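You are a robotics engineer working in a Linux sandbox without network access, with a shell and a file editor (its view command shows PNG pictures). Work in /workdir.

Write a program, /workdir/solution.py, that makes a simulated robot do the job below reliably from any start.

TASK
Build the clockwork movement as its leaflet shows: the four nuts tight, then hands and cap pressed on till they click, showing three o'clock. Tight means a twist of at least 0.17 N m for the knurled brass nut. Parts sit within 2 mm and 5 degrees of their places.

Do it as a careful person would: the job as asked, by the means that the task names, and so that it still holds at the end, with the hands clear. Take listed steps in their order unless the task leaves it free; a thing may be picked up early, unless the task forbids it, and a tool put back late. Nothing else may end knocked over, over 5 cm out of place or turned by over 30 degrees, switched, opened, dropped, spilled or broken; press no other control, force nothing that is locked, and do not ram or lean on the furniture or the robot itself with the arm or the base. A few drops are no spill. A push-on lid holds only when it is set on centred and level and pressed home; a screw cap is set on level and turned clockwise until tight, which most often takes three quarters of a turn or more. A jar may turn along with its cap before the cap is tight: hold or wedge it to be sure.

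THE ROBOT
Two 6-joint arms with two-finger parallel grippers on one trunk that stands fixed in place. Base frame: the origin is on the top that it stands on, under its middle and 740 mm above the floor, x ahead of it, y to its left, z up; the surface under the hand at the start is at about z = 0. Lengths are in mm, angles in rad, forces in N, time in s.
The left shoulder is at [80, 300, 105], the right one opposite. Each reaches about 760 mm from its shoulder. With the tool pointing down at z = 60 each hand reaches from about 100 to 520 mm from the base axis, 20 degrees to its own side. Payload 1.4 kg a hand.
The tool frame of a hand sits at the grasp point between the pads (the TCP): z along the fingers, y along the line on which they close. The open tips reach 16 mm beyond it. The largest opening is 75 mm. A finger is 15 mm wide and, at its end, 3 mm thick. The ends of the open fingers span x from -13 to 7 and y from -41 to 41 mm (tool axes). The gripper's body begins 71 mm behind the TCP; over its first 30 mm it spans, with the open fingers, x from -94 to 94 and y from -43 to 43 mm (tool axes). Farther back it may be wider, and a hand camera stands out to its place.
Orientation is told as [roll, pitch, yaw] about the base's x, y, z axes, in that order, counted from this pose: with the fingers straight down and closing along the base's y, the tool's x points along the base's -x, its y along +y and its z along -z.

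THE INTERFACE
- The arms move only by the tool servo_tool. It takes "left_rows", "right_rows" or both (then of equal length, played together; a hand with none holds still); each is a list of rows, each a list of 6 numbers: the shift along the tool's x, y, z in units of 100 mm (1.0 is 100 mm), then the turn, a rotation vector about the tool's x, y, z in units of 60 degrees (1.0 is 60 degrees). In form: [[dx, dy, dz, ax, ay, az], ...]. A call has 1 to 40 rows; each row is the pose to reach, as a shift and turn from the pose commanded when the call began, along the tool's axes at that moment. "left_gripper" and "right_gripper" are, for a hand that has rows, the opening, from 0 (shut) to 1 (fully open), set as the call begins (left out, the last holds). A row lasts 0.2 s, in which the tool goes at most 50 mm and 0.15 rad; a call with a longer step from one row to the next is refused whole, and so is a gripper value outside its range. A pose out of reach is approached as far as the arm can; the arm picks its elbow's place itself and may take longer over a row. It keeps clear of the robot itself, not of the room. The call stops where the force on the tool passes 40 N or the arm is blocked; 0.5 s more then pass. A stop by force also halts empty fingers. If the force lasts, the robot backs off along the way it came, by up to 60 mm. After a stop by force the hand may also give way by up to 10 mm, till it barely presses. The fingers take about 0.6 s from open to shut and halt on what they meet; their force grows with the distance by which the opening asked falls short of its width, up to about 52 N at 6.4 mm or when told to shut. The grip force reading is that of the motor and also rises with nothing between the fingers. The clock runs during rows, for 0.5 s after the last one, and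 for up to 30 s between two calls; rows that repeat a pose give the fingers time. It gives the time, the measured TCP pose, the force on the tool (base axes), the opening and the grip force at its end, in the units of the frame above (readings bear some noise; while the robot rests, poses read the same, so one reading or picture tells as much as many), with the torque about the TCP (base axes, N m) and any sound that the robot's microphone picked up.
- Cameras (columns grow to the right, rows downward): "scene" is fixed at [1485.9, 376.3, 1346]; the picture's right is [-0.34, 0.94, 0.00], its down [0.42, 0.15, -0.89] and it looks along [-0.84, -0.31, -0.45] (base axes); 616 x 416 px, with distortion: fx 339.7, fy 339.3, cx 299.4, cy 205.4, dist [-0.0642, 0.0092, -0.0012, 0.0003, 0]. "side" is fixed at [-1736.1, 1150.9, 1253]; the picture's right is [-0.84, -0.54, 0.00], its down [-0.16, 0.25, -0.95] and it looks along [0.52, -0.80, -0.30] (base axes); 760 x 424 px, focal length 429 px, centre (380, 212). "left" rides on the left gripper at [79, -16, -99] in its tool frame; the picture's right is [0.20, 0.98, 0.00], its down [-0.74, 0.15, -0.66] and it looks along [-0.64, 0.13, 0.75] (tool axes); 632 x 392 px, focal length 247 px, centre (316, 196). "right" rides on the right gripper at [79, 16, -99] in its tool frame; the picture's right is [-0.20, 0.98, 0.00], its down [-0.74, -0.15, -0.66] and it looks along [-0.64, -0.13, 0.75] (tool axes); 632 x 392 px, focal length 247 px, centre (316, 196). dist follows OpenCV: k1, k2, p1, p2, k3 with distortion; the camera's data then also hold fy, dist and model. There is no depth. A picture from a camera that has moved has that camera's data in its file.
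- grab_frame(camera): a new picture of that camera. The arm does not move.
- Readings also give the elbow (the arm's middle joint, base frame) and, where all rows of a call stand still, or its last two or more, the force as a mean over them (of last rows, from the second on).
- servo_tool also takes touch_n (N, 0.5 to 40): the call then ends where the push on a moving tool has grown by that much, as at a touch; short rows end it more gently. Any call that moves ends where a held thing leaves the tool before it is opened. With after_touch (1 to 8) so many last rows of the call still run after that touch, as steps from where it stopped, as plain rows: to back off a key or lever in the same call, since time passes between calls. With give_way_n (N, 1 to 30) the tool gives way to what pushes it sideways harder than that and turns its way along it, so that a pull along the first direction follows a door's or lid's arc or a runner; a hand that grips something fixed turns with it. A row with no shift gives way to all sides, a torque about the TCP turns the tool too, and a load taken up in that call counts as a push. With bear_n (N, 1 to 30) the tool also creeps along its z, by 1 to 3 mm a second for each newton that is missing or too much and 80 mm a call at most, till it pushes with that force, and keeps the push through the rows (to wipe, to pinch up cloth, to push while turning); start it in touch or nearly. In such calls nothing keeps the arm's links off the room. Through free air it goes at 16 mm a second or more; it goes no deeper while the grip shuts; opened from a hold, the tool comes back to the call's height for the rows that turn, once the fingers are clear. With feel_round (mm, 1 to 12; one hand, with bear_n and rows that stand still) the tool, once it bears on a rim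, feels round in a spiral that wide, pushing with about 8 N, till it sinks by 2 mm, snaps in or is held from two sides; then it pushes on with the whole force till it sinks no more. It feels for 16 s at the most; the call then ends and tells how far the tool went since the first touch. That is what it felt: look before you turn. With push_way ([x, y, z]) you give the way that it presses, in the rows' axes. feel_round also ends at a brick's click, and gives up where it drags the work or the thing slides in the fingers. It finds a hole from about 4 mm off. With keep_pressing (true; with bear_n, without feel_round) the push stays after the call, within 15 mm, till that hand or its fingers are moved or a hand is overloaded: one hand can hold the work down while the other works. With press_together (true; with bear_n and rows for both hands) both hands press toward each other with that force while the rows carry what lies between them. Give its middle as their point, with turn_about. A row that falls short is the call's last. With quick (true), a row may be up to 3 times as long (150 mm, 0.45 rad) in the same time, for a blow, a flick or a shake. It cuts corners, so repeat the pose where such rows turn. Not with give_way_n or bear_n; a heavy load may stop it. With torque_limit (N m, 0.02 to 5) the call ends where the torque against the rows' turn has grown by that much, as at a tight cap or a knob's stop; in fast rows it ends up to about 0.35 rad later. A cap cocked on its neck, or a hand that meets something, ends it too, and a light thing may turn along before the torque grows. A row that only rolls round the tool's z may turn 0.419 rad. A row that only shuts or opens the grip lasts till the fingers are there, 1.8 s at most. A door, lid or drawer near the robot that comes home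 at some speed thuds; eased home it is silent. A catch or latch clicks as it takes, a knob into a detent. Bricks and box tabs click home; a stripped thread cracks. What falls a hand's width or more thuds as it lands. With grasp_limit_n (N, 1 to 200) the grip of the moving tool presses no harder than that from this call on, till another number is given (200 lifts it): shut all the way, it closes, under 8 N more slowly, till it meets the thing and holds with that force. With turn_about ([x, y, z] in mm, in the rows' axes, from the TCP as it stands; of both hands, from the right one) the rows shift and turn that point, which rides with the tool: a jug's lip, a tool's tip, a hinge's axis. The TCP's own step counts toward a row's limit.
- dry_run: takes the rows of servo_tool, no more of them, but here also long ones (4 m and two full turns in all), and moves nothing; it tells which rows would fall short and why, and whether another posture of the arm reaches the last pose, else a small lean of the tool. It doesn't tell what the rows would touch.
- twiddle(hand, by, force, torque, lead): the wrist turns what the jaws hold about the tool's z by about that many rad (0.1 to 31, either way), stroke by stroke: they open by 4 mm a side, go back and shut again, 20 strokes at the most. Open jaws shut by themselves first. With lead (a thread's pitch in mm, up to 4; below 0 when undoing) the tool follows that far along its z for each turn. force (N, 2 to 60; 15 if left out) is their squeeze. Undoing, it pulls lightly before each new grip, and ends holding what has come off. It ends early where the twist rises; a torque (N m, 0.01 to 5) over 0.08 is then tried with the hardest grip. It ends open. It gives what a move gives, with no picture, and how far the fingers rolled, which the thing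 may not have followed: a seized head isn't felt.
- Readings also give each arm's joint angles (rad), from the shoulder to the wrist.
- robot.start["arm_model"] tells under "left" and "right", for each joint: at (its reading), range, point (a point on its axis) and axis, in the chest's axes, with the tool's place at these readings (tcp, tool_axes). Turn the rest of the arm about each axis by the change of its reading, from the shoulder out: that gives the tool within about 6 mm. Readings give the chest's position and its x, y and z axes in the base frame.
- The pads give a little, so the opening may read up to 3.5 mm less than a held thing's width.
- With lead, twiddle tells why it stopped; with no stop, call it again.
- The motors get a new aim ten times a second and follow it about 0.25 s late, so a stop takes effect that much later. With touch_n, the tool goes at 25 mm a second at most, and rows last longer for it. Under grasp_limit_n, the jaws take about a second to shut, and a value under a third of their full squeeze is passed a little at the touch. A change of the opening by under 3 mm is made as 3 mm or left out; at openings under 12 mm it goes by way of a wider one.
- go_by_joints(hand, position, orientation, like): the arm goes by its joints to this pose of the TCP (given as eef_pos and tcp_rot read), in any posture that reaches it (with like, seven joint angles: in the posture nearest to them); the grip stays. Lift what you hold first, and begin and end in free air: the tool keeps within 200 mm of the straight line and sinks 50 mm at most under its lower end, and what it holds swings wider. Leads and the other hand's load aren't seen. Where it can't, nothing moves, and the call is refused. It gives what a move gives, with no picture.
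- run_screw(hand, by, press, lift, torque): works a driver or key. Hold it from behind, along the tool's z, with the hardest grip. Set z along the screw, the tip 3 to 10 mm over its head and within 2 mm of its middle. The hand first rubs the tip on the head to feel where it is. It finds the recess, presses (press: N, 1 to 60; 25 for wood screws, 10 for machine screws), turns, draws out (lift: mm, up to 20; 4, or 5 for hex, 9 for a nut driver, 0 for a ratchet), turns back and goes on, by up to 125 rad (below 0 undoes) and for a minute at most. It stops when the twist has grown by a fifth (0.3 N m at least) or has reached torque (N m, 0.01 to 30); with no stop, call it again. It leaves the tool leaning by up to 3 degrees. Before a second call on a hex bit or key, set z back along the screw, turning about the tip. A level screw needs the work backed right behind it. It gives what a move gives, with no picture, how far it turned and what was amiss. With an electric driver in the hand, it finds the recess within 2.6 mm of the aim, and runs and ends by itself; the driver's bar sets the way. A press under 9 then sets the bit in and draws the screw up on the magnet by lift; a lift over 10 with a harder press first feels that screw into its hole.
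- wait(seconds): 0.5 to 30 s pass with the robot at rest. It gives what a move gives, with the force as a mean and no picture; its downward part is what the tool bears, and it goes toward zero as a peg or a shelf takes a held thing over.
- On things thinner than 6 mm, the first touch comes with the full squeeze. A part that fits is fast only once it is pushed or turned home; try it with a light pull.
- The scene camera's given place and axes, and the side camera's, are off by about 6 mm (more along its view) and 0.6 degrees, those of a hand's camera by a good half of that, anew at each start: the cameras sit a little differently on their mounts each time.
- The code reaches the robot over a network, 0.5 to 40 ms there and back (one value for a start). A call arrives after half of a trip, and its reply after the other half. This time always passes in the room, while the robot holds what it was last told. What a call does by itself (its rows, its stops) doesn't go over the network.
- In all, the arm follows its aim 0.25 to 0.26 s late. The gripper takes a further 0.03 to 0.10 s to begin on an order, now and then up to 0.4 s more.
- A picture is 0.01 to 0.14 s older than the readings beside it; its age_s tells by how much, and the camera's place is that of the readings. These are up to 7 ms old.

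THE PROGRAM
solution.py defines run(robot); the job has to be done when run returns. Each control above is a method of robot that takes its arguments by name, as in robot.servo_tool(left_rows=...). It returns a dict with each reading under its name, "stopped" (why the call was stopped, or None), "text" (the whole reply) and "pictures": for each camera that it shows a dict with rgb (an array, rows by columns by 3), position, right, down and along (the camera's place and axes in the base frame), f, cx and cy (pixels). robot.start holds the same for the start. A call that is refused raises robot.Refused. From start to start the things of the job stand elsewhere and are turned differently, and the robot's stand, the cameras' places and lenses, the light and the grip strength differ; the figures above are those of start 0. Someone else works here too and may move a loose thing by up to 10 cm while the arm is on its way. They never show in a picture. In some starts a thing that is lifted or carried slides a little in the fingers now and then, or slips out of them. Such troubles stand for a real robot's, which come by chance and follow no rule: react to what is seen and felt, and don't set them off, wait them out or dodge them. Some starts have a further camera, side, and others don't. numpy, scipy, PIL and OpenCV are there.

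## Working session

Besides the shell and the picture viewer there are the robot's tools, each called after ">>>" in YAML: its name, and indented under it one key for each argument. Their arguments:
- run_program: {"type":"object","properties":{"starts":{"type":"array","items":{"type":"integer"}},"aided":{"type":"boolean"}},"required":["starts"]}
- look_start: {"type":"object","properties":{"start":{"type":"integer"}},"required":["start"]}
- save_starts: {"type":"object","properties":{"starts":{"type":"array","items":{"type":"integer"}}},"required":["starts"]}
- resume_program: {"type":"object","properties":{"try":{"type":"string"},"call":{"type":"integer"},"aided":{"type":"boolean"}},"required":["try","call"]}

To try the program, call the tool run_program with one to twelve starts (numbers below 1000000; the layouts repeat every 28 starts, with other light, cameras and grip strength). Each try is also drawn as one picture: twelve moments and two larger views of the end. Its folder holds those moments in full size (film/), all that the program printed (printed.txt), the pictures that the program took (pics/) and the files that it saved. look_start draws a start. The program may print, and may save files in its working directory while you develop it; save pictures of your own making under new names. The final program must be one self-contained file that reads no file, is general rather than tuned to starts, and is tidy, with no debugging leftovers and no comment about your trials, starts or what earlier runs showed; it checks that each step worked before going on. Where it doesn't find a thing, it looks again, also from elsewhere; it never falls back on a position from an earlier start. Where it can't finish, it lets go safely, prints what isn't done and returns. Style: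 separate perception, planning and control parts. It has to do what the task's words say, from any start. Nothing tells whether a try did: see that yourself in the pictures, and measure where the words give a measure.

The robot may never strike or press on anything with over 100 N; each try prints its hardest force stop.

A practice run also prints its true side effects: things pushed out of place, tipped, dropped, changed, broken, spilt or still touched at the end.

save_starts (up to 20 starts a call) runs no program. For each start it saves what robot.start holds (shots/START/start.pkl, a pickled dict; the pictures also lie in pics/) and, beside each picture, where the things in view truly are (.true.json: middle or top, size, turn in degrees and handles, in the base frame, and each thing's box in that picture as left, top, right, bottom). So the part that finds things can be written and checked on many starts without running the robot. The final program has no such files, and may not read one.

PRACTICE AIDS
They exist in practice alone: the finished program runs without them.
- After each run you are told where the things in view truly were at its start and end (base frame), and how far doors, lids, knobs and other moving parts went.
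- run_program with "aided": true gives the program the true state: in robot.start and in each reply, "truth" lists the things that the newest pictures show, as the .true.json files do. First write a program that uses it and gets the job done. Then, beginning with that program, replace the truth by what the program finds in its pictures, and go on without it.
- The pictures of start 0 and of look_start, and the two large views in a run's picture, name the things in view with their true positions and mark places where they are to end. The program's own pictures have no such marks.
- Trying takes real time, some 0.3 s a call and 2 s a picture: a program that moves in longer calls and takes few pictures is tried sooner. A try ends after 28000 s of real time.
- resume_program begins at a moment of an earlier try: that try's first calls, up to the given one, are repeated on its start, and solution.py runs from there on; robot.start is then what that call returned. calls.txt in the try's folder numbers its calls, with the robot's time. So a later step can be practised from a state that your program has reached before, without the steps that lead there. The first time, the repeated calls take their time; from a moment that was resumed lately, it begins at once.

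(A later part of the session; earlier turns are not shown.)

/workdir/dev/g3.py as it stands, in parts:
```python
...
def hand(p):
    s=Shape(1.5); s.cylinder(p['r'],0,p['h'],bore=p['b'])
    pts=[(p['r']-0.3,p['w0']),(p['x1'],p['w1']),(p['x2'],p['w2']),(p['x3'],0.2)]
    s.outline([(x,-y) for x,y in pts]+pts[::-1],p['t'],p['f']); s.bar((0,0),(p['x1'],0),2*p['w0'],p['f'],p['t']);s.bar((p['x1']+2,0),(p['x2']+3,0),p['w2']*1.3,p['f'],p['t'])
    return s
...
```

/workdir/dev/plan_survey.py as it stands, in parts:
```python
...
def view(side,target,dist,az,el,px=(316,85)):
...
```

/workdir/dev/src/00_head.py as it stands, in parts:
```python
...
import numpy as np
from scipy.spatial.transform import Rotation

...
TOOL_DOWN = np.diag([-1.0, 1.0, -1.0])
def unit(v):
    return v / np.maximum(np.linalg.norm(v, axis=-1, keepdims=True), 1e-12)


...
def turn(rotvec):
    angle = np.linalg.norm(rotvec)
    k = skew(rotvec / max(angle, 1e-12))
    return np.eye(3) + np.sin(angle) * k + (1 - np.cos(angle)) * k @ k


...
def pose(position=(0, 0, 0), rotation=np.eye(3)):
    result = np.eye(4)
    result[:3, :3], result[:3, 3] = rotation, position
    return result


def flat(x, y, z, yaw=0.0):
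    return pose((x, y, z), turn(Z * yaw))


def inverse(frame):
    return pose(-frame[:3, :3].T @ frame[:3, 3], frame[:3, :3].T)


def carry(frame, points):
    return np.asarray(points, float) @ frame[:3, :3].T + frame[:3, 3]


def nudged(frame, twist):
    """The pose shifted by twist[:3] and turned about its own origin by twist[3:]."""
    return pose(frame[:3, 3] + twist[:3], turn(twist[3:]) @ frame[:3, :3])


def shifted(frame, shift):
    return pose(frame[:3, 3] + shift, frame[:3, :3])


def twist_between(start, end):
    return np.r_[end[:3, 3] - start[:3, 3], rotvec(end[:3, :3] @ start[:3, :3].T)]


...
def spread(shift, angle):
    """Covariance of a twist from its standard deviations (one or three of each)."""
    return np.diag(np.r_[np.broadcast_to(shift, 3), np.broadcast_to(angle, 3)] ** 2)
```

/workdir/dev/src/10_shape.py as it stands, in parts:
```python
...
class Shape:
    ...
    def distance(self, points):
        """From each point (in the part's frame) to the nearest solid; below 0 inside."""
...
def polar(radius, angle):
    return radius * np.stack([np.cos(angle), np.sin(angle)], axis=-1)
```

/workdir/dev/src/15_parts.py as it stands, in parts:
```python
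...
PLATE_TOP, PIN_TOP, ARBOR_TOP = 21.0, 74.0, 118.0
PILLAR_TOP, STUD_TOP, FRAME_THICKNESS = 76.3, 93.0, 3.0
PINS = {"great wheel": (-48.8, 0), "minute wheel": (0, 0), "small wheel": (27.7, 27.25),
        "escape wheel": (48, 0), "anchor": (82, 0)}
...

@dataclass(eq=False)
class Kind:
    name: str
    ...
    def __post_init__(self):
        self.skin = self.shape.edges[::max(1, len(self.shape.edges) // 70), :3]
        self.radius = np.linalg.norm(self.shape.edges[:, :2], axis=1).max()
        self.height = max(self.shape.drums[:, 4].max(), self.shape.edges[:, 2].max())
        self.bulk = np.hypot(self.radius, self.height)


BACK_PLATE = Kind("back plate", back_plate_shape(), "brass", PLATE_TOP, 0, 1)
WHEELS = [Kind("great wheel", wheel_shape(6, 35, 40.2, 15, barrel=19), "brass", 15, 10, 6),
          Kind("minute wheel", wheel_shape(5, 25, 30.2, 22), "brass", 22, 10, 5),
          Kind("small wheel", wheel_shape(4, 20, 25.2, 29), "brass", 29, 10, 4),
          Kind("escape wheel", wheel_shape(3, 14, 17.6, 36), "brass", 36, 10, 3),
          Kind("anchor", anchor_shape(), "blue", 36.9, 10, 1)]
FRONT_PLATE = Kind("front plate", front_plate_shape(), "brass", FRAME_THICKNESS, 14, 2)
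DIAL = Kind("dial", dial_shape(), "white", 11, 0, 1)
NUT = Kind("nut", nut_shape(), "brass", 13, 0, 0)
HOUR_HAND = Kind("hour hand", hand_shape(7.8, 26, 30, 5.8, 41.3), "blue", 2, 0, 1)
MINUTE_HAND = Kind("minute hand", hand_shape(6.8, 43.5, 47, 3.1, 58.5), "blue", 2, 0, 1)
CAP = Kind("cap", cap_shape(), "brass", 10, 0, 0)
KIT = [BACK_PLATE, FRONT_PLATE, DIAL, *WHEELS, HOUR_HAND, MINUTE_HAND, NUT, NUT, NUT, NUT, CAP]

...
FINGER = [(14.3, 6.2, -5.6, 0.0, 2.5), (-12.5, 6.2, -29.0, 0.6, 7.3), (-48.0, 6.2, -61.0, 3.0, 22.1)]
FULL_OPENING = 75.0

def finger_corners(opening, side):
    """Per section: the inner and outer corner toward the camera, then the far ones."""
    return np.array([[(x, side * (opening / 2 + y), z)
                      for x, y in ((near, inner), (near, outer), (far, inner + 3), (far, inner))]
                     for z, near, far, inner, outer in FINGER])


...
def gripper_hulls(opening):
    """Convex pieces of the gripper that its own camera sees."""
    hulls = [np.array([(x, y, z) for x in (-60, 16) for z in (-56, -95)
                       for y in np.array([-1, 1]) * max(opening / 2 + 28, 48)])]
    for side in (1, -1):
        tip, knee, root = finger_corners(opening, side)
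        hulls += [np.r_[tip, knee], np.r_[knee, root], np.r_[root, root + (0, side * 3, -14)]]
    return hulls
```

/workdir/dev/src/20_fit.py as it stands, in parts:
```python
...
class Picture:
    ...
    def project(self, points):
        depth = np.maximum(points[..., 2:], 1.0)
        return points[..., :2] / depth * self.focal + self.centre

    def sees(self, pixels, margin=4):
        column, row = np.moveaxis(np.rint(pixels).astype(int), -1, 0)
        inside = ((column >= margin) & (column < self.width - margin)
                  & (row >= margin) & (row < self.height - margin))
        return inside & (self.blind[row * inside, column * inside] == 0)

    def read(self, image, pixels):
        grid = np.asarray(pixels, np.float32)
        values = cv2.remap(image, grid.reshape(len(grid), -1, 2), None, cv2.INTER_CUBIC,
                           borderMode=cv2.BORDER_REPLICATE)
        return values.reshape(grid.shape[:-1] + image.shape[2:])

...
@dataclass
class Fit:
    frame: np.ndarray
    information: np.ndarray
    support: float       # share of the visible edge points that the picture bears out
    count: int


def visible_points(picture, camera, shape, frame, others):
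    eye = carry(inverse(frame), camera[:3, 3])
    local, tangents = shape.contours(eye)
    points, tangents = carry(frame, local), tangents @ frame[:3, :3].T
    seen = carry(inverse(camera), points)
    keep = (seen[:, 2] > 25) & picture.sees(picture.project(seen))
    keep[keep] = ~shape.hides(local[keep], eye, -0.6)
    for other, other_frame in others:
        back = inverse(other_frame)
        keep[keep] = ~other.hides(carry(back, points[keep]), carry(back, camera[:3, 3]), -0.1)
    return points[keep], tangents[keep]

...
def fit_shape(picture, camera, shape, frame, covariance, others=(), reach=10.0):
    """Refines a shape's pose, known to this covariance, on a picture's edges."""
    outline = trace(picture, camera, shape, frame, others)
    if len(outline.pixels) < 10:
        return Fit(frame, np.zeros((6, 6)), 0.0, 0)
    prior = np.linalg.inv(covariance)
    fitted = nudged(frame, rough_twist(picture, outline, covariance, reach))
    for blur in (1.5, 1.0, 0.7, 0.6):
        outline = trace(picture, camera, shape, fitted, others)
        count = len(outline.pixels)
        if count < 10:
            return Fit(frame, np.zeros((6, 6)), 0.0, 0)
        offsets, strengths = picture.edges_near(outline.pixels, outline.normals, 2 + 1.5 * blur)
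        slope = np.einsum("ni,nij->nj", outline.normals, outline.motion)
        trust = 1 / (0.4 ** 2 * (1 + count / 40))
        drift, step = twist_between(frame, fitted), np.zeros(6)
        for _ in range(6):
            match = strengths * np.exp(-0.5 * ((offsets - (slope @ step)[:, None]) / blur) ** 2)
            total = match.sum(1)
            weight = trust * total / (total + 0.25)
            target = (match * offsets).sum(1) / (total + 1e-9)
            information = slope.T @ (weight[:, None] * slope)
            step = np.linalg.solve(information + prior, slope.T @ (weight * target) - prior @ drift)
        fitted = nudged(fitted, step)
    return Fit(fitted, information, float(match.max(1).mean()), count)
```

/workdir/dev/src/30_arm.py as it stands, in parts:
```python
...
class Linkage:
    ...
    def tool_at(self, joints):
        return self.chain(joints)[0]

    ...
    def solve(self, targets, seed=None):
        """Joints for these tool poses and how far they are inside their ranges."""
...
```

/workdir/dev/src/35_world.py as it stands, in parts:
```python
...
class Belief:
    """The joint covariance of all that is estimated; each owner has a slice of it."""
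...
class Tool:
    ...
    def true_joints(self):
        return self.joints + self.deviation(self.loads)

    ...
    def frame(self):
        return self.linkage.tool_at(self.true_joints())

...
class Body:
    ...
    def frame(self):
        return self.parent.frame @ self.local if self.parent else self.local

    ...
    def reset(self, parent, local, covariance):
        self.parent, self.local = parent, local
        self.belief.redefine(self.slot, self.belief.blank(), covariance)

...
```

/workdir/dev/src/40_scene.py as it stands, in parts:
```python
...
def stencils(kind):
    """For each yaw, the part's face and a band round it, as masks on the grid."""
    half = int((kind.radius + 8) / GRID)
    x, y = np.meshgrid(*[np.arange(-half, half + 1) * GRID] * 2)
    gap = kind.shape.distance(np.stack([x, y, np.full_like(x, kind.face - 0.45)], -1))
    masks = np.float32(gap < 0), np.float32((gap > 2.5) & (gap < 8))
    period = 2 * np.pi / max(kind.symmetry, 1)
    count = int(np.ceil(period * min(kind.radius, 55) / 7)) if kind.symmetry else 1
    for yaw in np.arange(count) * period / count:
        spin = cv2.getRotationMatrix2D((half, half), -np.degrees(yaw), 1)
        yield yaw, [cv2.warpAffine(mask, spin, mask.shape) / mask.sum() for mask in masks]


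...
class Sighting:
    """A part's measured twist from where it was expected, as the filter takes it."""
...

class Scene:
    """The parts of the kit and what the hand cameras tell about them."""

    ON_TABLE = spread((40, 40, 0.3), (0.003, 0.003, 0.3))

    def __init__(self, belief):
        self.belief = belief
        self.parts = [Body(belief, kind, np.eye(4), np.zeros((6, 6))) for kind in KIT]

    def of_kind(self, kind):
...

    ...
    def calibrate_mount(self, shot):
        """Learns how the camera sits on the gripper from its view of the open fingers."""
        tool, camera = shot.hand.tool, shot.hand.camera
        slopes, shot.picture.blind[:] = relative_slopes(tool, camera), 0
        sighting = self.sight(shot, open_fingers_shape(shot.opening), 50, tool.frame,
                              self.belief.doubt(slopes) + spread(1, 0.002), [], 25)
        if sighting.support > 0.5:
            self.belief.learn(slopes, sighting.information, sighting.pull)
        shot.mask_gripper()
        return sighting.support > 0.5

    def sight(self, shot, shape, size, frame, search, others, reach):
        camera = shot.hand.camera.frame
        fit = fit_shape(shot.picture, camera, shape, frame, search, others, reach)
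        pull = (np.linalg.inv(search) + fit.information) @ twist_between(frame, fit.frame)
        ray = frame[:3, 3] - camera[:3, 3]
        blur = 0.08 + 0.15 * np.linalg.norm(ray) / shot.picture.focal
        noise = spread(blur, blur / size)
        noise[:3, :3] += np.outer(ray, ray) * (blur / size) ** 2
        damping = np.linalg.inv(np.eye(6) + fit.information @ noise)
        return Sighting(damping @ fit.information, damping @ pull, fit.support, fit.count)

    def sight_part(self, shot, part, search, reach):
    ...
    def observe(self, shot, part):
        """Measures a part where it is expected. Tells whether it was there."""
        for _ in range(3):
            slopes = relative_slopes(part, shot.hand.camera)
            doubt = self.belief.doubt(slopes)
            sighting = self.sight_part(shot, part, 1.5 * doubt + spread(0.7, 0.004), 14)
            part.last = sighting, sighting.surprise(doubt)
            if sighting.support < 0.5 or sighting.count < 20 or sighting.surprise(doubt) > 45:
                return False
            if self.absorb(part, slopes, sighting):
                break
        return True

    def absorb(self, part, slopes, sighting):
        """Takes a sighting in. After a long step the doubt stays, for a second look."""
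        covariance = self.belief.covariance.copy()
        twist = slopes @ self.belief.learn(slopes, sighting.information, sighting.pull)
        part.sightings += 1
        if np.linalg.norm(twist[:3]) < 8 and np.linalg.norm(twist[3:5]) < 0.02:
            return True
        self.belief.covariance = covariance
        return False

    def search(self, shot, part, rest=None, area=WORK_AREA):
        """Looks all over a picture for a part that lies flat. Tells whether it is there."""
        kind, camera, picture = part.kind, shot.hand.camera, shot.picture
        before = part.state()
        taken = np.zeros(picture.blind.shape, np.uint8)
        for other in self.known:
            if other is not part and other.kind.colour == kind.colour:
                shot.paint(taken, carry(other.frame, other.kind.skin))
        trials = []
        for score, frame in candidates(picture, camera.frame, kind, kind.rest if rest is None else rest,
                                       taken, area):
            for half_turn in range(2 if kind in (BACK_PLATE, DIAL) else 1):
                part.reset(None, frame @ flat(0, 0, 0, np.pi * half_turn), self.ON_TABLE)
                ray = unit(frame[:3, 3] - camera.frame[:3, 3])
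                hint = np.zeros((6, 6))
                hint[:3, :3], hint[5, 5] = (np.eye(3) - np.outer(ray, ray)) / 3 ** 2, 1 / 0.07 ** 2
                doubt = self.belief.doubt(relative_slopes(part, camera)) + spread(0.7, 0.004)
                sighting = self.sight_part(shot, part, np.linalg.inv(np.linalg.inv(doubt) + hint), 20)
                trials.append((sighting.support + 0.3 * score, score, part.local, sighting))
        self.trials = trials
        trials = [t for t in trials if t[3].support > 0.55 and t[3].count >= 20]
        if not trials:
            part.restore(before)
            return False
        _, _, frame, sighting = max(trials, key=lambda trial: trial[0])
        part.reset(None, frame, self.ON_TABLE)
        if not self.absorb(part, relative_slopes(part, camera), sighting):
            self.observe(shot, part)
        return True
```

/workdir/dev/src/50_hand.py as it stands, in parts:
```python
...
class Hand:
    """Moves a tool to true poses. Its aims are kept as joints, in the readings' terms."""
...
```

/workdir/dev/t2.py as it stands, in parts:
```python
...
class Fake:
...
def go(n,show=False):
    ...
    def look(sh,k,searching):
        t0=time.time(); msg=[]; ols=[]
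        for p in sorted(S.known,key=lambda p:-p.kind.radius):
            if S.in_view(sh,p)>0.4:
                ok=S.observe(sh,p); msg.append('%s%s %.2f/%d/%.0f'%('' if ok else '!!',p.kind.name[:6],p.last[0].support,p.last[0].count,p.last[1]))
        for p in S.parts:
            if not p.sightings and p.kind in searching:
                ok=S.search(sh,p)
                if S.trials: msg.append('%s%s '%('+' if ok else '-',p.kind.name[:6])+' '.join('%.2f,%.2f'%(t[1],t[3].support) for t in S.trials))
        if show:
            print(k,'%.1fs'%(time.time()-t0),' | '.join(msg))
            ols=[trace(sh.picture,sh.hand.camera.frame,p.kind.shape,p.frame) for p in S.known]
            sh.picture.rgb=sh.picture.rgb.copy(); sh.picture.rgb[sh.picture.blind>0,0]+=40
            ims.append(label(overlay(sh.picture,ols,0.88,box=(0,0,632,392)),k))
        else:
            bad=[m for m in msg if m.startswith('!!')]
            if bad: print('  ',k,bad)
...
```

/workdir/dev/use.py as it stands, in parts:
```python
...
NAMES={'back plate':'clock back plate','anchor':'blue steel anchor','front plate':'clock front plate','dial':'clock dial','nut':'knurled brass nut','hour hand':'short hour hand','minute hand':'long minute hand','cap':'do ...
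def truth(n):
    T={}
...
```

View /tmp/a.png

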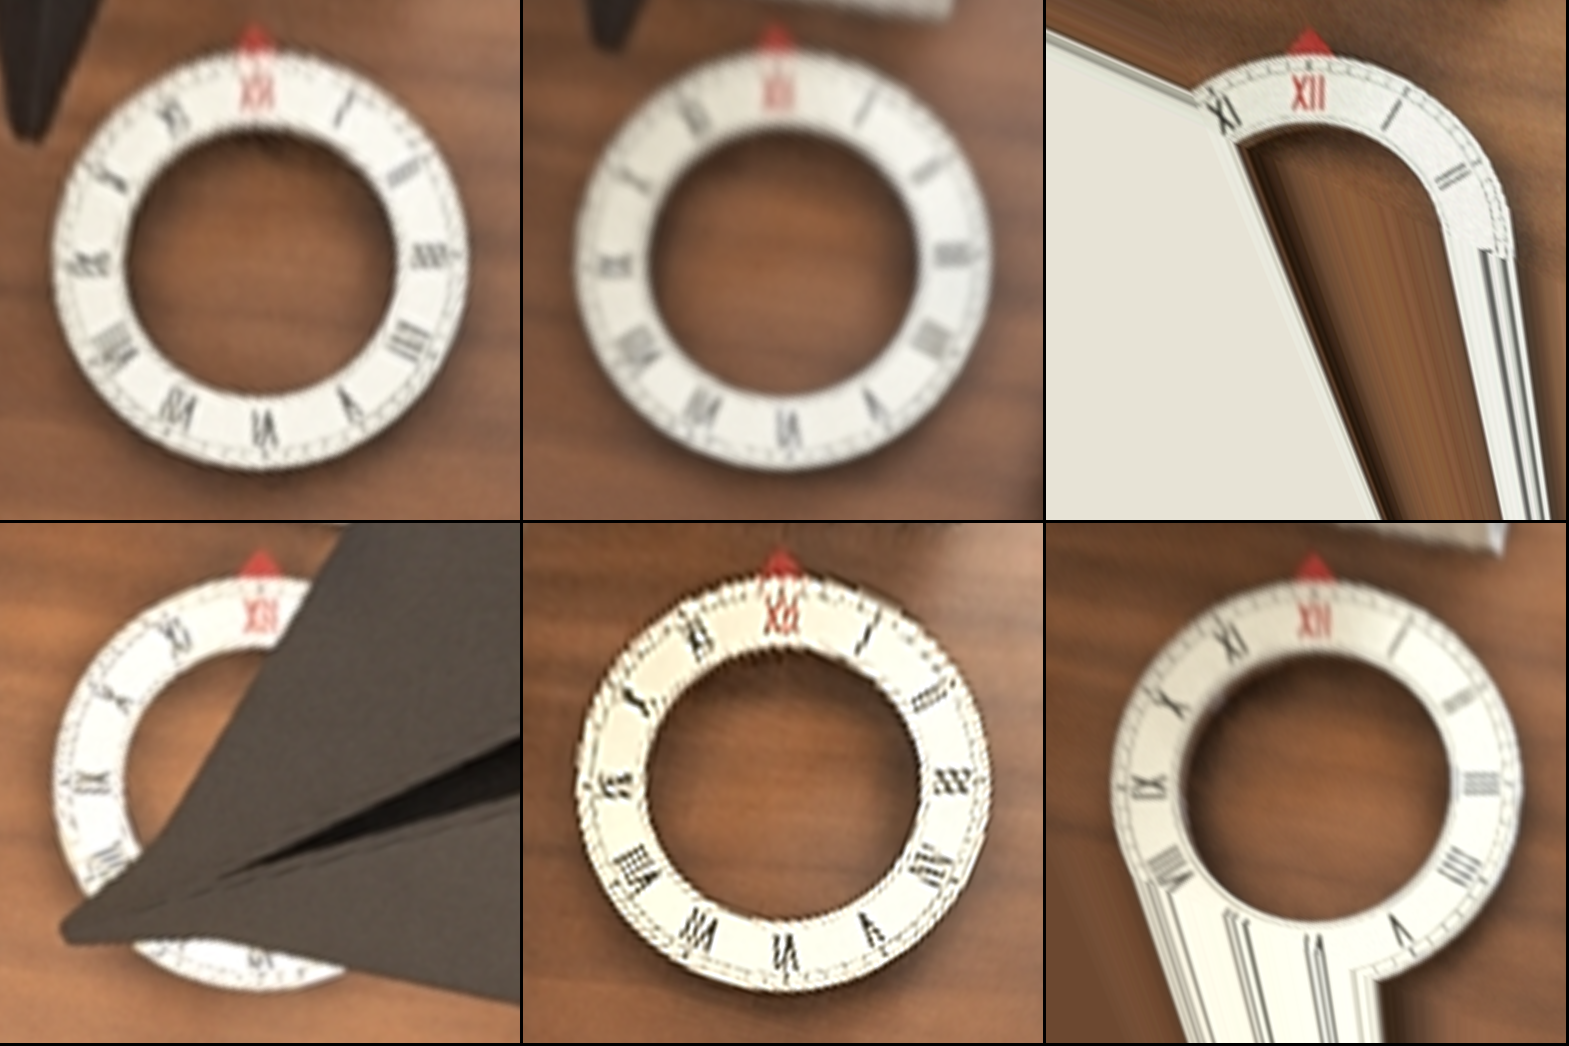

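```bash
cd /workdir/dev; python - <<'P'
def sub(f,a,b,n=1):
    s=open(f).read(); assert a in s,(f,a); open(f,'w').write(s.replace(a,b) if n==0 else s.replace(a,b,n))
f='src/20_fit.py'
sub(f,'''class Fit:
    frame: np.ndarray
    information: np.ndarray
    support: float       # share of the visible edge points that the picture bears out
    count: int
''','''class Fit:
    """A shape's fitted pose, and its twist from the expected one as the filter takes it."""
    frame: np.ndarray
    information: np.ndarray
    pull: np.ndarray     # information times twist
    support: float       # share of the visible edge points that the picture bears out
    count: int

    def blur(self, noise):
        damping = np.linalg.inv(np.eye(6) + self.information @ noise)
        self.information, self.pull = damping @ self.information, damping @ self.pull

    def surprise(self, doubt):
        """The squared distance from the expectation, in standard deviations."""
        information = self.information + np.linalg.inv(spread(30, 0.3))
        twist = np.linalg.solve(information, self.pull)
        return twist @ np.linalg.solve(np.eye(6) + information @ doubt, self.pull)
''')
sub(f,"Fit(frame, np.zeros((6, 6)), 0.0, 0)","Fit(frame, np.zeros((6, 6)), np.zeros(6), 0.0, 0)",0)
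sub(f,'''            step = np.linalg.solve(information + prior, slope.T @ (weight * target) - prior @ drift)
        fitted = nudged(fitted, step)
    return Fit(fitted, information, float(match.max(1).mean()), count)
''','''            pull = slope.T @ (weight * target) + information @ drift
            step = np.linalg.solve(information + prior, pull) - drift
        fitted = nudged(fitted, step)
    return Fit(fitted, information, pull, float(match.max(1).mean()), count)


def dial_face(picture, camera, frame, angles):
    """The colours of the band of numerals at these angles, and whether they are in view."""
    radii = np.linspace(46.5, 54.5, 9)
    level = radii[:, None] * polar(1, angles)[..., None, :]
    points = np.concatenate([level, np.full(level.shape[:-1] + (1,), 11.0)], -1)
    pixels = picture.project(carry(inverse(camera) @ frame, points))
    return picture.read(picture.lab, pixels).mean(-2), picture.sees(pixels).all(-1)


def angle_of_twelve(picture, camera, frame):
    """Where the dial's red numeral lies from its assumed place, or None."""
    angles = np.radians(np.arange(-180, 180, 2))
    colours, seen = dial_face(picture, camera, frame, angles)
    if seen.sum() < 40:
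        return None
    redness = (colours[:, 1] - np.median(colours[seen, 1])) * seen
    redness = sum(np.roll(redness, k) for k in range(-2, 3)) / 5
    return angles[redness.argmax()] if redness.max() > 6 else None


def turn_of_numerals(picture, camera, frame):
    """The dial's small turn from its assumed yaw, and from how many numerals."""
    window, offset, count = np.radians(np.arange(-10, 10.1, 0.5)), 0.0, 0
    for _ in range(3):
        angles = offset + np.arange(12)[:, None] * np.pi / 6 + window
        colours, seen = dial_face(picture, camera, frame, angles)
        light = colours[seen.all(1), :, 0]
        paper = np.linspace(light[:, :5].max(1), light[:, -5:].max(1), len(window), axis=1)
        ink = np.maximum(paper - light - 1.5, 0)
        ink = ink[ink.max(1, initial=0) > 3]
        count = len(ink)
        if count < 3:
            return 0.0, 0
        offset += np.median(ink @ window / ink.sum(1))
    return offset, count
''')
f='src/40_scene.py'
s=open(f).read(); a=s.index('@dataclass\nclass Sighting'); b=s.index('class Scene'); open(f,'w').write(s[:a]+s[b:])
sub(f,'''        pull = (np.linalg.inv(search) + fit.information) @ twist_between(frame, fit.frame)
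''','''        if shape is DIAL.shape and fit.support > 0.4:
            offset, count = turn_of_numerals(shot.picture, camera, fit.frame)
            about_axis = np.r_[0, 0, 0, fit.frame[:3, 2]]
            trust = count / 0.012 ** 2
            fit.information += trust * np.outer(about_axis, about_axis)
            fit.pull += trust * about_axis * (about_axis @ twist_between(frame, fit.frame) + offset)
''')
sub(f,'''        damping = np.linalg.inv(np.eye(6) + fit.information @ noise)
        return Sighting(damping @ fit.information, damping @ pull, fit.support, fit.count)
''','''        fit.blur(noise)
        return fit
''')
sub(f,'''            for half_turn in range(2 if kind in (BACK_PLATE, DIAL) else 1):
                part.reset(None, frame @ flat(0, 0, 0, np.pi * half_turn), self.ON_TABLE)
''','''            yaws = [0, np.pi] if kind is BACK_PLATE else [0]
            if kind is DIAL:
                yaws = {angle_of_twelve(picture, camera.frame, frame)} - {None}
            for yaw in yaws:
                part.reset(None, frame @ flat(0, 0, 0, yaw), self.ON_TABLE)
''')
sub(f,"if kind.symmetry else 1","if kind.symmetry and kind is not DIAL else 1")
s=open(f).read().replace('sighting.','fit.').replace('sighting =','fit =').replace(', sighting',', fit').replace('= sighting','= fit').replace('_, _, frame, fit','_, _, frame, fit').replace('a sighting in','a fit in'); open(f,'w').write(s)
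sub('src/15_parts.py','''    hulls = [np.array([(x, y, z) for x in (-60, 16) for z in (-56, -95)
                       for y in np.array([-1, 1]) * max(opening / 2 + 28, 48)])]
''','''    hulls = [np.array([(x, y, z) for x in (-40, 14) for z in (-56, -95)
                       for y in np.array([-1, 1]) * max(opening / 2 + 26, 33)])]
''')
P
sed -i 's/sh.picture.rgb\[sh.picture.blind>0,0\]+=40/sh.picture.rgb[sh.picture.blind>0,0]|=64/' t2.py
python t2.py 0 1 6 8 12 15 23; python t2.py 19
```

```text
0 back p [-8.6  6.6  0.3] 1.5; front  [2.7 8.1 0.1] 2.2; dial [-7.2  7.  -0.1] 1.8; great  [-13.9   2.9  -0.1] 1.5; minute [-16.5   5.    0.1] 1.6; small  [-13.    5.2  -0. ] 1.6; escape [-16.3   7.2   0. ] 0.9; anchor [-3.4  9.7 -0.2] 1.7
1 back p [-9.2  7.   0.5] 1.5; front  [-1.   8.6  0. ] 1.5; dial [-9.6  8.6 -0.3] 1.5; great  [-13.5   5.4  -0.1] 0.9; minute [-15.4   6.3   0. ] 1.0; small  [-13.7   6.7  -0. ] 1.0; escape [-15.9   8.    0. ] 1.1; anchor [-3.2  7.9 -0.2] 1.1
   8 ['!!minute 0.49/232/2']
6 back p [-4.3 -1.6  0.4] -0.9; front  [-6.6 -2.7 -0.1] -0.5; dial [-11.1  -3.5  -0.2] -0.2; great  [-3.2 -1.  -0.1] -0.9; minute [-2.5 -2.4  0. ] -0.9; small  [-3.3 -1.6 -0. ] -0.9; escape [-3.  -3.7  0. ] -3.6; anchor [ 6.9 -2.6 -0.1] -0.8
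8 back p [-11.6   1.7   0.3] 0.3; front  [-9.5  1.4  0. ] -0.2; dial [-15.4   1.   -0.2] -0.2; great  [-12.3   1.3  -0. ] 0.2; minute [-12.5   0.7  -0. ] 0.3; small  [-11.8   1.1  -0. ] 0.4; escape [-12.8   1.4   0. ] -1.0; anchor [-1.7  2.6 -0.1] 0.7; hour h [-12.9  17.5   0. ] 0.0; minute [-36.3  -0.3  -0. ] 90.2; nut [-10.7   0.6  -0. ] 0.0; nut [-11.1   0.6  -0. ] 0.0; nut [-10.3   0.9  -0. ] 0.0; nut [-11.5   0.6   0.1] 0.0; cap [-11.4   1.4   0. ] 0.0
12 back p [7.1 0.1 0.3] 0.5; front  [9.4 0.7 0. ] 0.1; dial [ 3.5  0.3 -0.2] 0.7; great  [ 5.9 -0.5 -0. ] 0.7; minute [ 4.6 -0.6 -0. ] 0.7; small  [ 5.6 -0.4  0. ] 0.8; escape [ 4.  -0.3  0. ] -0.9; anchor [15.7 -1.1 -0.2] 0.7
   14 ['!!cap 0.48/60/6']
15 back p [1.7 7.  0.5] 1.1; front  [12.2  9.9 -0.1] 1.0; dial [ 1.7  8.1 -0.2] 1.4; great  [-3.2  5.3 -0. ] 1.5; minute [-4.4  7.2 -0. ] 1.3; small  [-2.3  7.5 -0.1] 1.6; escape [-4.8  9.7  0. ] 1.5; anchor [ 7.9 10.4 -0.1] 1.6; nut [ 15.5 -66.2   0.1] 0.0; nut [-96.8 -88.4  -0. ] 0.0; nut [ 7.7  5.  -0.1] 0.0; nut [-115.6   54.9   -0. ] 0.0
   16 ['!!cap 0.45/40/5']
23 back p [-1.2  9.8  0.3] 1.6; front  [10.1 10.7 -0. ] 1.6; dial [-0.6 10.5 -0.2] 2.1; great  [-7.1  4.7  0. ] 1.3; minute [-8.7  7.  -0. ] 1.3; small  [-6.1  7.3 -0. ] 1.3; escape [-9.   9.4  0. ] 1.4; anchor [ 4.5 10.  -0.2] 1.5
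2 1.5s 
3 1.8s +back p 0.41,0.70 0.41,0.65
4 1.8s back p 0.61/472/0 | +great  0.44,0.68 | -small  0.27,0.31 | -escape 0.31,0.29 0.26,0.15 | -anchor 0.46,0.23
5 1.6s back p 0.64/685/3 | -small  0.27,0.18 | -escape 0.35,0.26 0.33,0.25 0.27,0.25 | -anchor 0.30,0.11
6 1.7s back p 0.73/373/2 | great  0.77/356/3 | +minute 0.58,0.70 0.26,0.28 | +small  0.57,0.70 0.29,0.30 | -escape 0.59,0.51 0.37,0.29 | +anchor 0.49,0.66 0.32,0.11
7 0.4s great  0.72/233/2 | anchor 0.62/200/2 | minute 0.72/230/1 | small  0.80/189/1 | -escape 0.59,0.50
8 0.3s back p 0.75/635/3 | great  0.78/358/1 | minute 0.54/147/2 | small  0.62/187/2 | -escape 0.27,0.14
9 0.8s +front  0.60,0.68 | +dial 0.92,0.75
10 0.1s front  0.65/532/1
11 2.4s front  0.65/545/4 | -escape 0.50,0.15 0.49,0.12 0.47,0.13 0.46,0.13 | +hour h 0.64,0.58 0.42,0.26 | -minute 0.38,0.23 | +nut 0.81,0.59 0.73,0.70 0.69,0.65 0.66,0.66 0.40,0.23 | +nut 0.82,0.59 0.69,0.65 0.66,0.66 0.40,0.29 0.28,0.30 | +nut 0.81,0.59 0.66,0.65 0.40,0.29 0.28,0.30 | +nut 0.81,0.59 0.40,0.29 0.28,0.30 | -cap 0.72,0.44 0.65,0.00 0.27,0.00 0.26,0.30
12 1.6s dial 0.80/178/3 | hour h 0.70/117/3 | -escape 0.28,0.26 | -cap 0.62,0.92 0.31,0.32 0.30,0.33 0.27,0.36
13 1.5s !!back p 0.46/604/20 | hour h 0.77/116/3 | -escape 0.26,0.19 | +minute 0.59,0.74 | +cap 0.78,0.66 0.52,0.30 0.50,0.37
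14 0.5s back p 0.60/629/4 | minute 0.63/132/13 | -escape 0.60,0.52 0.39,0.26
15 0.4s back p 0.60/554/2 | minute 0.72/131/9 | hour h 0.70/116/8 | !!cap 0.44/66/9 | -escape 0.31,0.20
16 0.3s back p 0.53/671/6 | front  0.62/515/3 | dial 0.77/178/2 | minute 0.87/62/3 | hour h 0.74/116/6 | -escape 0.25,0.22
19 back p [-4.9  1.5  0.5] 0.4; front  [-0.7  2.1 -0.1] 0.1; dial [-7.9  1.7 -0.2] 0.5; great  [-5.2  1.7 -0.1] 0.6; minute [-6.4  1.9 -0.1] 1.0; small  [-5.7  2.2 -0.1] 0.7; escape wheel MISSING; anchor [ 4.6  2.7 -0.1] 0.9
```

View /tmp/a.png

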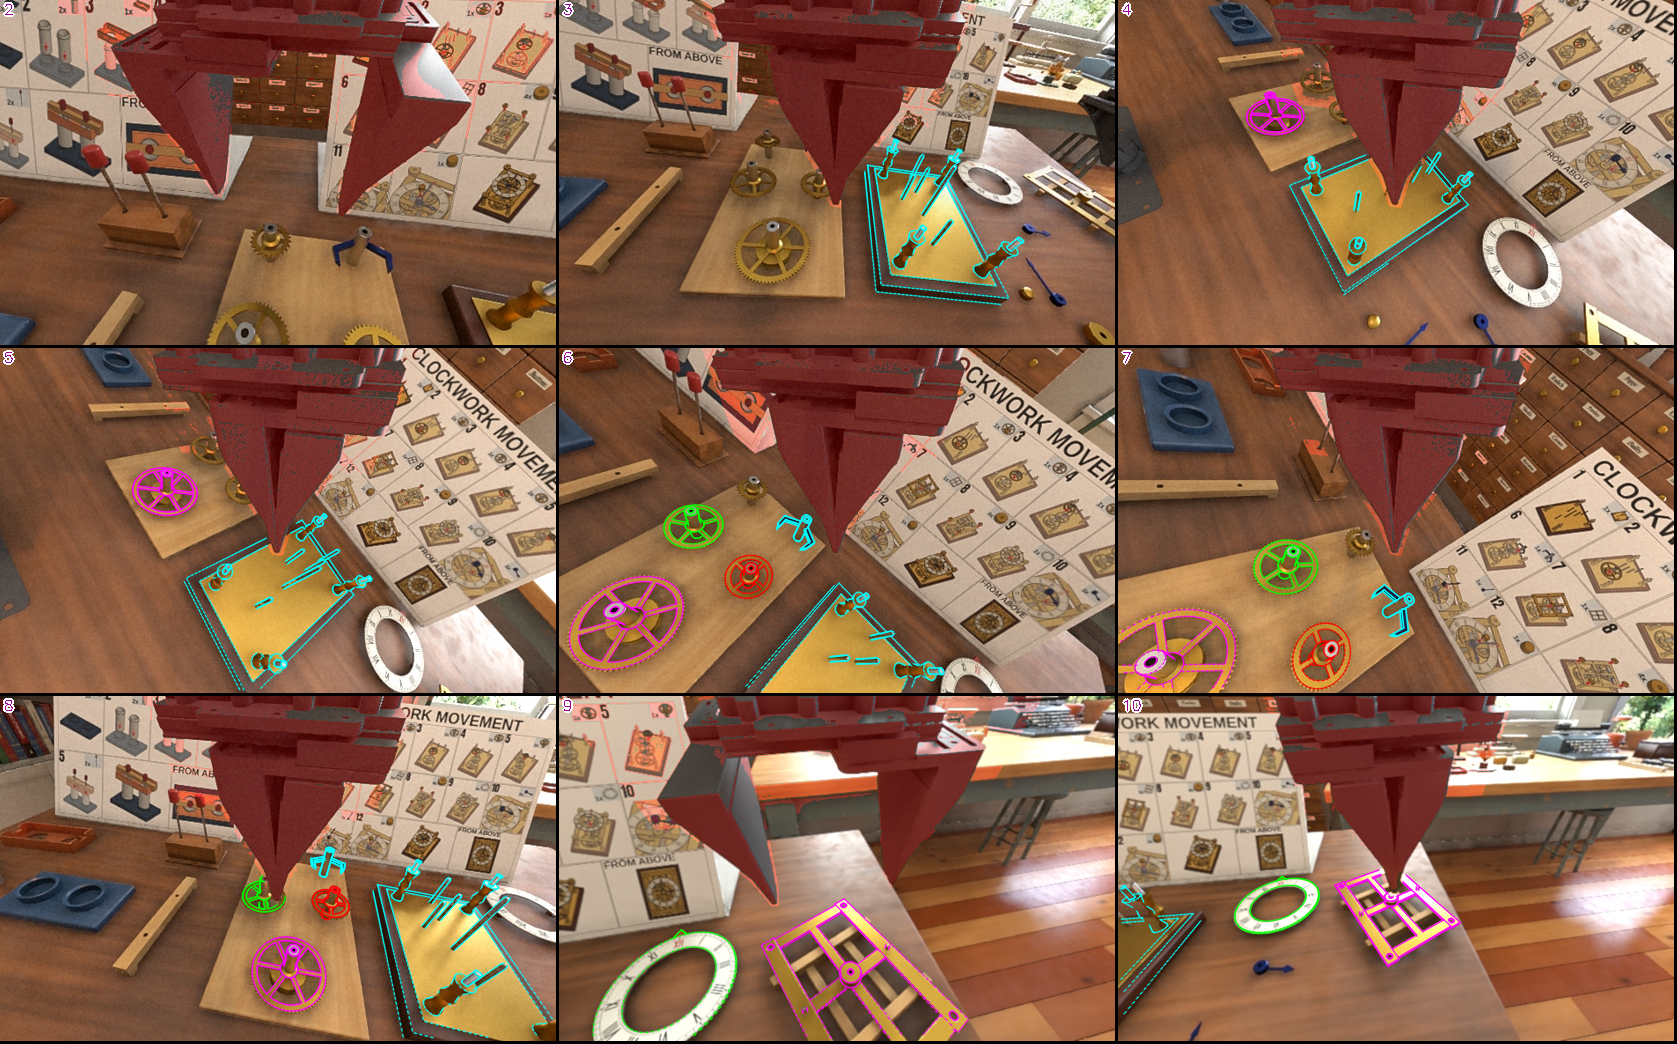

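```bash
cd /workdir/dev; python - <<'P'
def sub(f,a,b,n=1):
    s=open(f).read(); assert a in s,(f,a); open(f,'w').write(s.replace(a,b) if n==0 else s.replace(a,b,n))
sub('src/00_head.py','from scipy.spatial.transform','from scipy.spatial import ConvexHull\nfrom scipy.spatial.transform')
sub('src/15_parts.py','''        self.bulk = np.hypot(self.radius, self.height)
''','''        self.bulk = np.hypot(self.radius, self.height)
        balls = np.r_[self.shape.rods[:, :4], self.shape.edges[:, :4] * [1, 1, 1, 0]]
        self.balls = balls[np.unique(np.rint(balls / 3.5), axis=0, return_index=True)[1]]
''')
sub('src/40_scene.py','''        trials = [t for t in trials if t[3].support > 0.55 and t[3].count >= 20]''','''        trials = [t for t in trials if t[0] > 0.66 and t[3].support > 0.45 and t[3].count >= 20]''')
sub('src/40_scene.py','fit.support < 0.5 or','fit.support < 0.42 or')
sub('src/15_parts.py','HOUR_HAND, MINUTE_HAND, NUT, NUT','MINUTE_HAND, HOUR_HAND, NUT, NUT')
P
cat > src/45_plan.py <<'P'
# =============================================================================
# Planning: grips and routes
# =============================================================================

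def tool_pose(point, heading, tilt):
    """A tool with its fingertips at a point, leaning toward its heading by the tilt."""
    rotation = turn(Z * heading) @ turn(-Y * tilt) @ TOOL_DOWN
    return pose(point - rotation @ (4 * np.sin(tilt) - 1, 0, TIP), rotation)


def box(x, y, z):
    return np.array([(a, b, c) for a in x for b in y for c in z], float)


def gripper_solids(opening):
    """The corners and the face planes of the convex pieces of a gripper."""
    pieces = [box((-94, 20), (-46, 46), (-130, -71)), box((20, 96), (-42, 42), (-125, -80)),
              box((-64, 14), (-opening / 2 - 26, opening / 2 + 26), (-71, -52))]
    for side in (1, -1):
        tip, knee, root = finger_corners(opening, side)
        pieces += [np.r_[tip + (0, 0, TIP - FINGER[0][0]), knee], np.r_[knee, root]]
    planes = [np.unique(ConvexHull(piece).equations.round(5), axis=0) for piece in pieces]
    return np.concatenate(pieces), planes


@dataclass
class Grip:
    tool: np.ndarray     # the tool's pose in the part's frame
    seat: np.ndarray     # the part's pose on the thing that takes it
    score: float


class Planner:
    """Finds tool poses and routes that the arms reach and that keep off the parts."""

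    def __init__(self, scene):
        self.scene = scene

    def obstacles(self, without=()):
        parts = [part for part in self.scene.known if part not in without]
        return np.concatenate([np.c_[carry(part.frame, part.kind.balls[:, :3]), part.kind.balls[:, 3]]
                               for part in parts] + [np.array([[0, 0, -999, 0]])])

    @staticmethod
    def clearance(tools, opening, obstacles, load=None):
        """How far a gripper at these poses, and its load (kind, pose in the tool), keep off."""
        corners, planes = gripper_solids(opening)
        gaps = []
        for tool in tools:
            points = carry(inverse(tool), obstacles[:, :3])
            near = np.linalg.norm(points - (0, 0, -60), axis=1) < 150
            gap = 50.0
            for faces in planes:
                outside = (points[near] @ faces[:, :3].T + faces[:, 3]).max(1) - obstacles[near, 3]
                gap = outside.min(initial=gap)
            if load:
                kind, held = load
                points = carry(inverse(held), points)
                near = np.linalg.norm(points, axis=1) < kind.bulk + 25
                gap = (kind.shape.distance(points[near]) - obstacles[near, 3]).min(initial=gap)
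            gaps.append(min(gap, carry(tool, corners)[:, 2].min() + 10))
        return np.array(gaps)

    @staticmethod
    def raised(linkage, joints, height):
        """A posture with the tool so much higher, leaning outward as little as it can."""
        tool = linkage.tool_at(joints)
        outward = np.r_[unit(tool[:2, 3] - linkage.base), 0]
        tools = [nudged(tool, np.r_[Z * height, np.cross(outward, Z) * lean])
                 for lean in np.arange(0, 0.9, 0.07)]
        postures, margins = linkage.solve(tools, joints)
        return postures[np.argmax(np.minimum(margins, 0.04))]

    def route(self, hand, goal, opening, without=()):
        """Postures that lead to a goal posture over the things in between."""
        linkage, start = hand.linkage, hand.tool.true_joints()
        obstacles = self.obstacles([hand.held, *without])
        load = (hand.held.kind, hand.held.local) if hand.held else None
        ends = self.clearance(linkage.tool_at([start, goal]), opening, obstacles, load)
        heights = (0, 20, 45, 75, 115)
        ups = [[self.raised(linkage, end, height) if height else end for height in heights]
               for end in (start, goal)]
        best = -np.inf, None
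        for a, b in sorted(np.ndindex(5, 5), key=sum):
            corners = [start, ups[0][a], ups[1][b], goal]
            lengths = [np.abs(q - p).max() for p, q in zip(corners, corners[1:])]
            tools = linkage.tool_at(np.concatenate([
                np.linspace(p, q, 2 + int(length / 0.04))
                for p, q, length in zip(corners, corners[1:], lengths)]))
            wanted = 18.0
            for end, gap in zip(tools[[0, -1]], ends):
                aside = np.linalg.norm(tools[:, :2, 3] - end[:2, 3], axis=1)
                aside += 60 * np.linalg.norm(tools[:, :3, :3] - end[:3, :3], axis=(1, 2))
                wanted = np.minimum(wanted, gap - 2 + 0.2 * aside)
            spare = (self.clearance(tools, opening, obstacles, load) - wanted).min()
            if spare > best[0]:
                best = spare, corners[1:]
            if spare >= 0:
                break
        self.spare = best[0]
        return best[1]

    def choose_grip(self, hand, part, holds, opening, lift, base, seats, entry):
        """The best way to take a part and set it on one of these seats of a base frame.

        A hold is a point of the part for the fingertips and a heading, in its frame.
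        """
        linkage, frame = hand.linkage, part.frame
        grips = np.array([tool_pose(point, heading, tilt) for point, heading in holds
                          for tilt in np.arange(0, 0.75, 0.08)])
        tilts = np.arccos(-grips[:, 2, 2])

        def ease(frames, height, wanted):
            tools = frames @ grips[wanted]
            joints, margin = linkage.solve([tools, pose(Z * height) @ tools])
            result = np.full(len(grips), -np.inf)
            margin = margin.min(0)
            result[wanted] = np.where(margin > 0.02, 30 * np.minimum(margin, 0.14)
                                      - 0.8 * np.abs(joints[0, :, 5]), -np.inf)
            return result

        taking = ease(frame, lift, np.ones(len(grips), bool))
        reachable = np.isfinite(taking)
        if not reachable.any():
            return None
        bounds = np.array([taking + ease(base @ seat, entry, reachable) - 9 * tilts for seat in seats])
        around, others, best = self.obstacles(), self.obstacles([part]), None
        for index in np.argsort(-bounds, axis=None)[:300]:
            k, n = np.unravel_index(index, bounds.shape)
            if bounds[k, n] == -np.inf or best and best.score >= bounds[k, n] + 9:
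                break
            own = np.c_[carry(base @ seats[k], part.kind.balls[:, :3]), part.kind.balls[:, 3]]
            gaps = []
            for start, height, obstacles in ((frame, lift, others), (base @ seats[k], entry, others)):
                tools = [shifted(start @ grips[n], Z * z) for z in np.linspace(0, height, 4)]
                gaps.append(self.clearance(tools, opening, obstacles).min())
            score = bounds[k, n] + min(*gaps, 9) + 3 * min(min(gaps) - 3, 0)
            if best is None or score > best.score:
                best = Grip(grips[n], seats[k], score)
                best.note = dict(gaps=np.round(gaps, 1), tilt=tilts[n].round(2), bound=bounds[k, n].round(1))
        return best
P
python - <<'P'
s=open('/workdir/dev/src/15_parts.py').read()
s=s.replace("FULL_OPENING = 75.0","FULL_OPENING, TIP = 75.0, 15.5")
open('/workdir/dev/src/15_parts.py','w').write(s)
P
cat > t4.py <<'P'
from t2 import *
import time
st0=pickle.load(open('../runs/009_start0/survey.pkl','rb'))[0]
def world(n):
    B=Belief(); H={s:Hand(Fake(st0),s,B) for s in ('left','right')}; S=Scene(B); T=truth(n)
    used=[]
    for p in S.parts:
        c=[t for t in T if t['name']==NAMES.get(p.kind.name,p.kind.name) and not any(t is u for u in used)]
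        if not c: continue
        t=c[0]; used.append(t); yaw=np.radians(t['yaw']+90*(p.kind is not HOUR_HAND))
        off={'anchor':11,'dial':-4.3,'hour hand':-17.2,'minute hand':-25.9}.get(p.kind.name,0)
        p.reset(None,flat(*t['centre'][:2],p.kind.rest,yaw)@flat(off,0,0),np.zeros((6,6))); p.sightings=1
    return B,H,S
def around(z,n=24): return [(np.array([0,0,z]),h) for h in np.arange(n)*2*np.pi/n]
if __name__=='__main__':
  for n in map(int,sys.argv[1:]):
    B,H,S=world(n); P=Planner(S); bp=S.parts[0]; msg=[]
    for k in WHEELS:
        p=S.of_kind(k)[0]; t0=time.time()
        seats=[flat(*PINS[k.name],PLATE_TOP,a*2*np.pi/k.symmetry) for a in range(k.symmetry)]
        g=P.choose_grip(H['left'],p,around(max(k.face+4,38)),26,32,bp.frame,seats,(105 if k.name[0]=='m' else 61))
        msg.append('%s %.0f %s %.2f %.0fs'%(k.name[:5],g.score,g.note['gaps'],g.note['tilt'],time.time()-t0))
        p.reset(bp,g.seat,np.zeros((6,6)))
    p=S.of_kind(FRONT_PLATE)[0]
    g=P.choose_grip(H['right'],p,around(5),34,25,bp.frame,[flat(0,0,PILLAR_TOP,a) for a in (0,np.pi)],50)
    msg.append('fp %.0f %s %.2f'%(g.score,g.note['gaps'],g.note['tilt']) if g else 'fp NONE')
    p.reset(bp,flat(0,0,PILLAR_TOP),np.zeros((6,6)))
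    p=S.of_kind(DIAL)[0]
    g=P.choose_grip(H['right'],p,[(np.r_[polar(51.8,a),3.5],a+s*np.pi/2) for a in np.radians(np.arange(15,346,15)) for s in (1,-1)],34,25,bp.frame,[flat(0,0,79.3)],48)
    msg.append('dial %.0f %s %.2f'%(g.score,g.note['gaps'],g.note['tilt']) if g else 'dial NONE')
    print(n,bp.frame[:2,3],' | '.join(msg))
P
python t4.py 0 1 4 8 12 15 19 23
```

```text
0 [326. 107.] great 17 [46.7  8.5] 0.00 0s | minut 15 [44.7 10.2] 0.24 0s | small 16 [40.6 10.4] 0.00 0s | escap 16 [40.9  9.8] 0.08 0s | ancho 16 [50.   9.3] 0.16 0s | fp 13 [26.8 10.4] 0.40 | dial 10 [11.3  5.4] 0.40
1 [269. 108.] great 17 [46.7  8.5] 0.00 0s | minut 16 [39.5  9.3] 0.16 0s | small 17 [46.7  9.4] 0.00 0s | escap 16 [36.1  9.4] 0.00 0s | ancho 16 [50.  10.1] 0.08 0s | fp 14 [27.1 10.4] 0.32 | dial 10 [11.6  5.1] 0.32
4 [307. 107.] great 17 [46.7  8.5] 0.00 0s | minut 15 [39.5  9.3] 0.16 0s | small 16 [46.7  9.4] 0.00 0s | escap 16 [44.6  9.8] 0.08 0s | ancho 16 [50.   9.3] 0.16 0s | fp 14 [27.1 10.4] 0.32 | dial 10 [11.6  5.1] 0.32
8 [331. 100.] great 17 [46.7  8.5] 0.00 0s | minut 15 [45.6 10.2] 0.24 0s | small 16 [39.3 10.4] 0.00 0s | escap 15 [45.3  8.7] 0.16 0s | ancho 16 [50.   9.3] 0.16 0s | fp 13 [26.8 10.4] 0.40 | dial 10 [11.3  5.4] 0.40
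12 [378.  61.] great 17 [50.  10.4] 0.08 0s | minut 14 [36.3 10.4] 0.32 0s | small 14 [41.3  8.5] 0.16 0s | escap 14 [41.6  8. ] 0.24 0s | ancho 14 [50.  10.1] 0.32 0s | fp 13 [26.8 10.4] 0.40 | dial 10 [11.6  5.1] 0.32
15 [332. 114.] great 17 [46.7  8.5] 0.00 0s | minut 15 [36.3 10.2] 0.24 0s | small 16 [39.5 10.4] 0.00 0s | escap 15 [45.1  9.8] 0.08 0s | ancho 16 [50.   9.3] 0.16 0s | fp 13 [26.8 10.4] 0.40 | dial 10 [11.3  5.4] 0.40
19 [326.  59.] great 16 [50.  10.4] 0.08 0s | minut 15 [45.7 10.2] 0.24 0s | small 15 [42.1 10.4] 0.00 0s | escap 15 [45.2  8.7] 0.16 0s | ancho 15 [50.   9.8] 0.24 0s | fp 13 [27.1 10.4] 0.32 | dial 10 [12.   4.5] 0.24
23 [384.  70.] great 16 [50.  10.4] 0.08 0s | minut 14 [45.4 10.4] 0.32 0s | small 14 [36.7  8.5] 0.16 0s | escap 14 [41.3  8. ] 0.24 0s | ancho 14 [50.  10.1] 0.32 0s | fp 13 [26.8 10.4] 0.40 | dial 10 [11.3  5.4] 0.40
```

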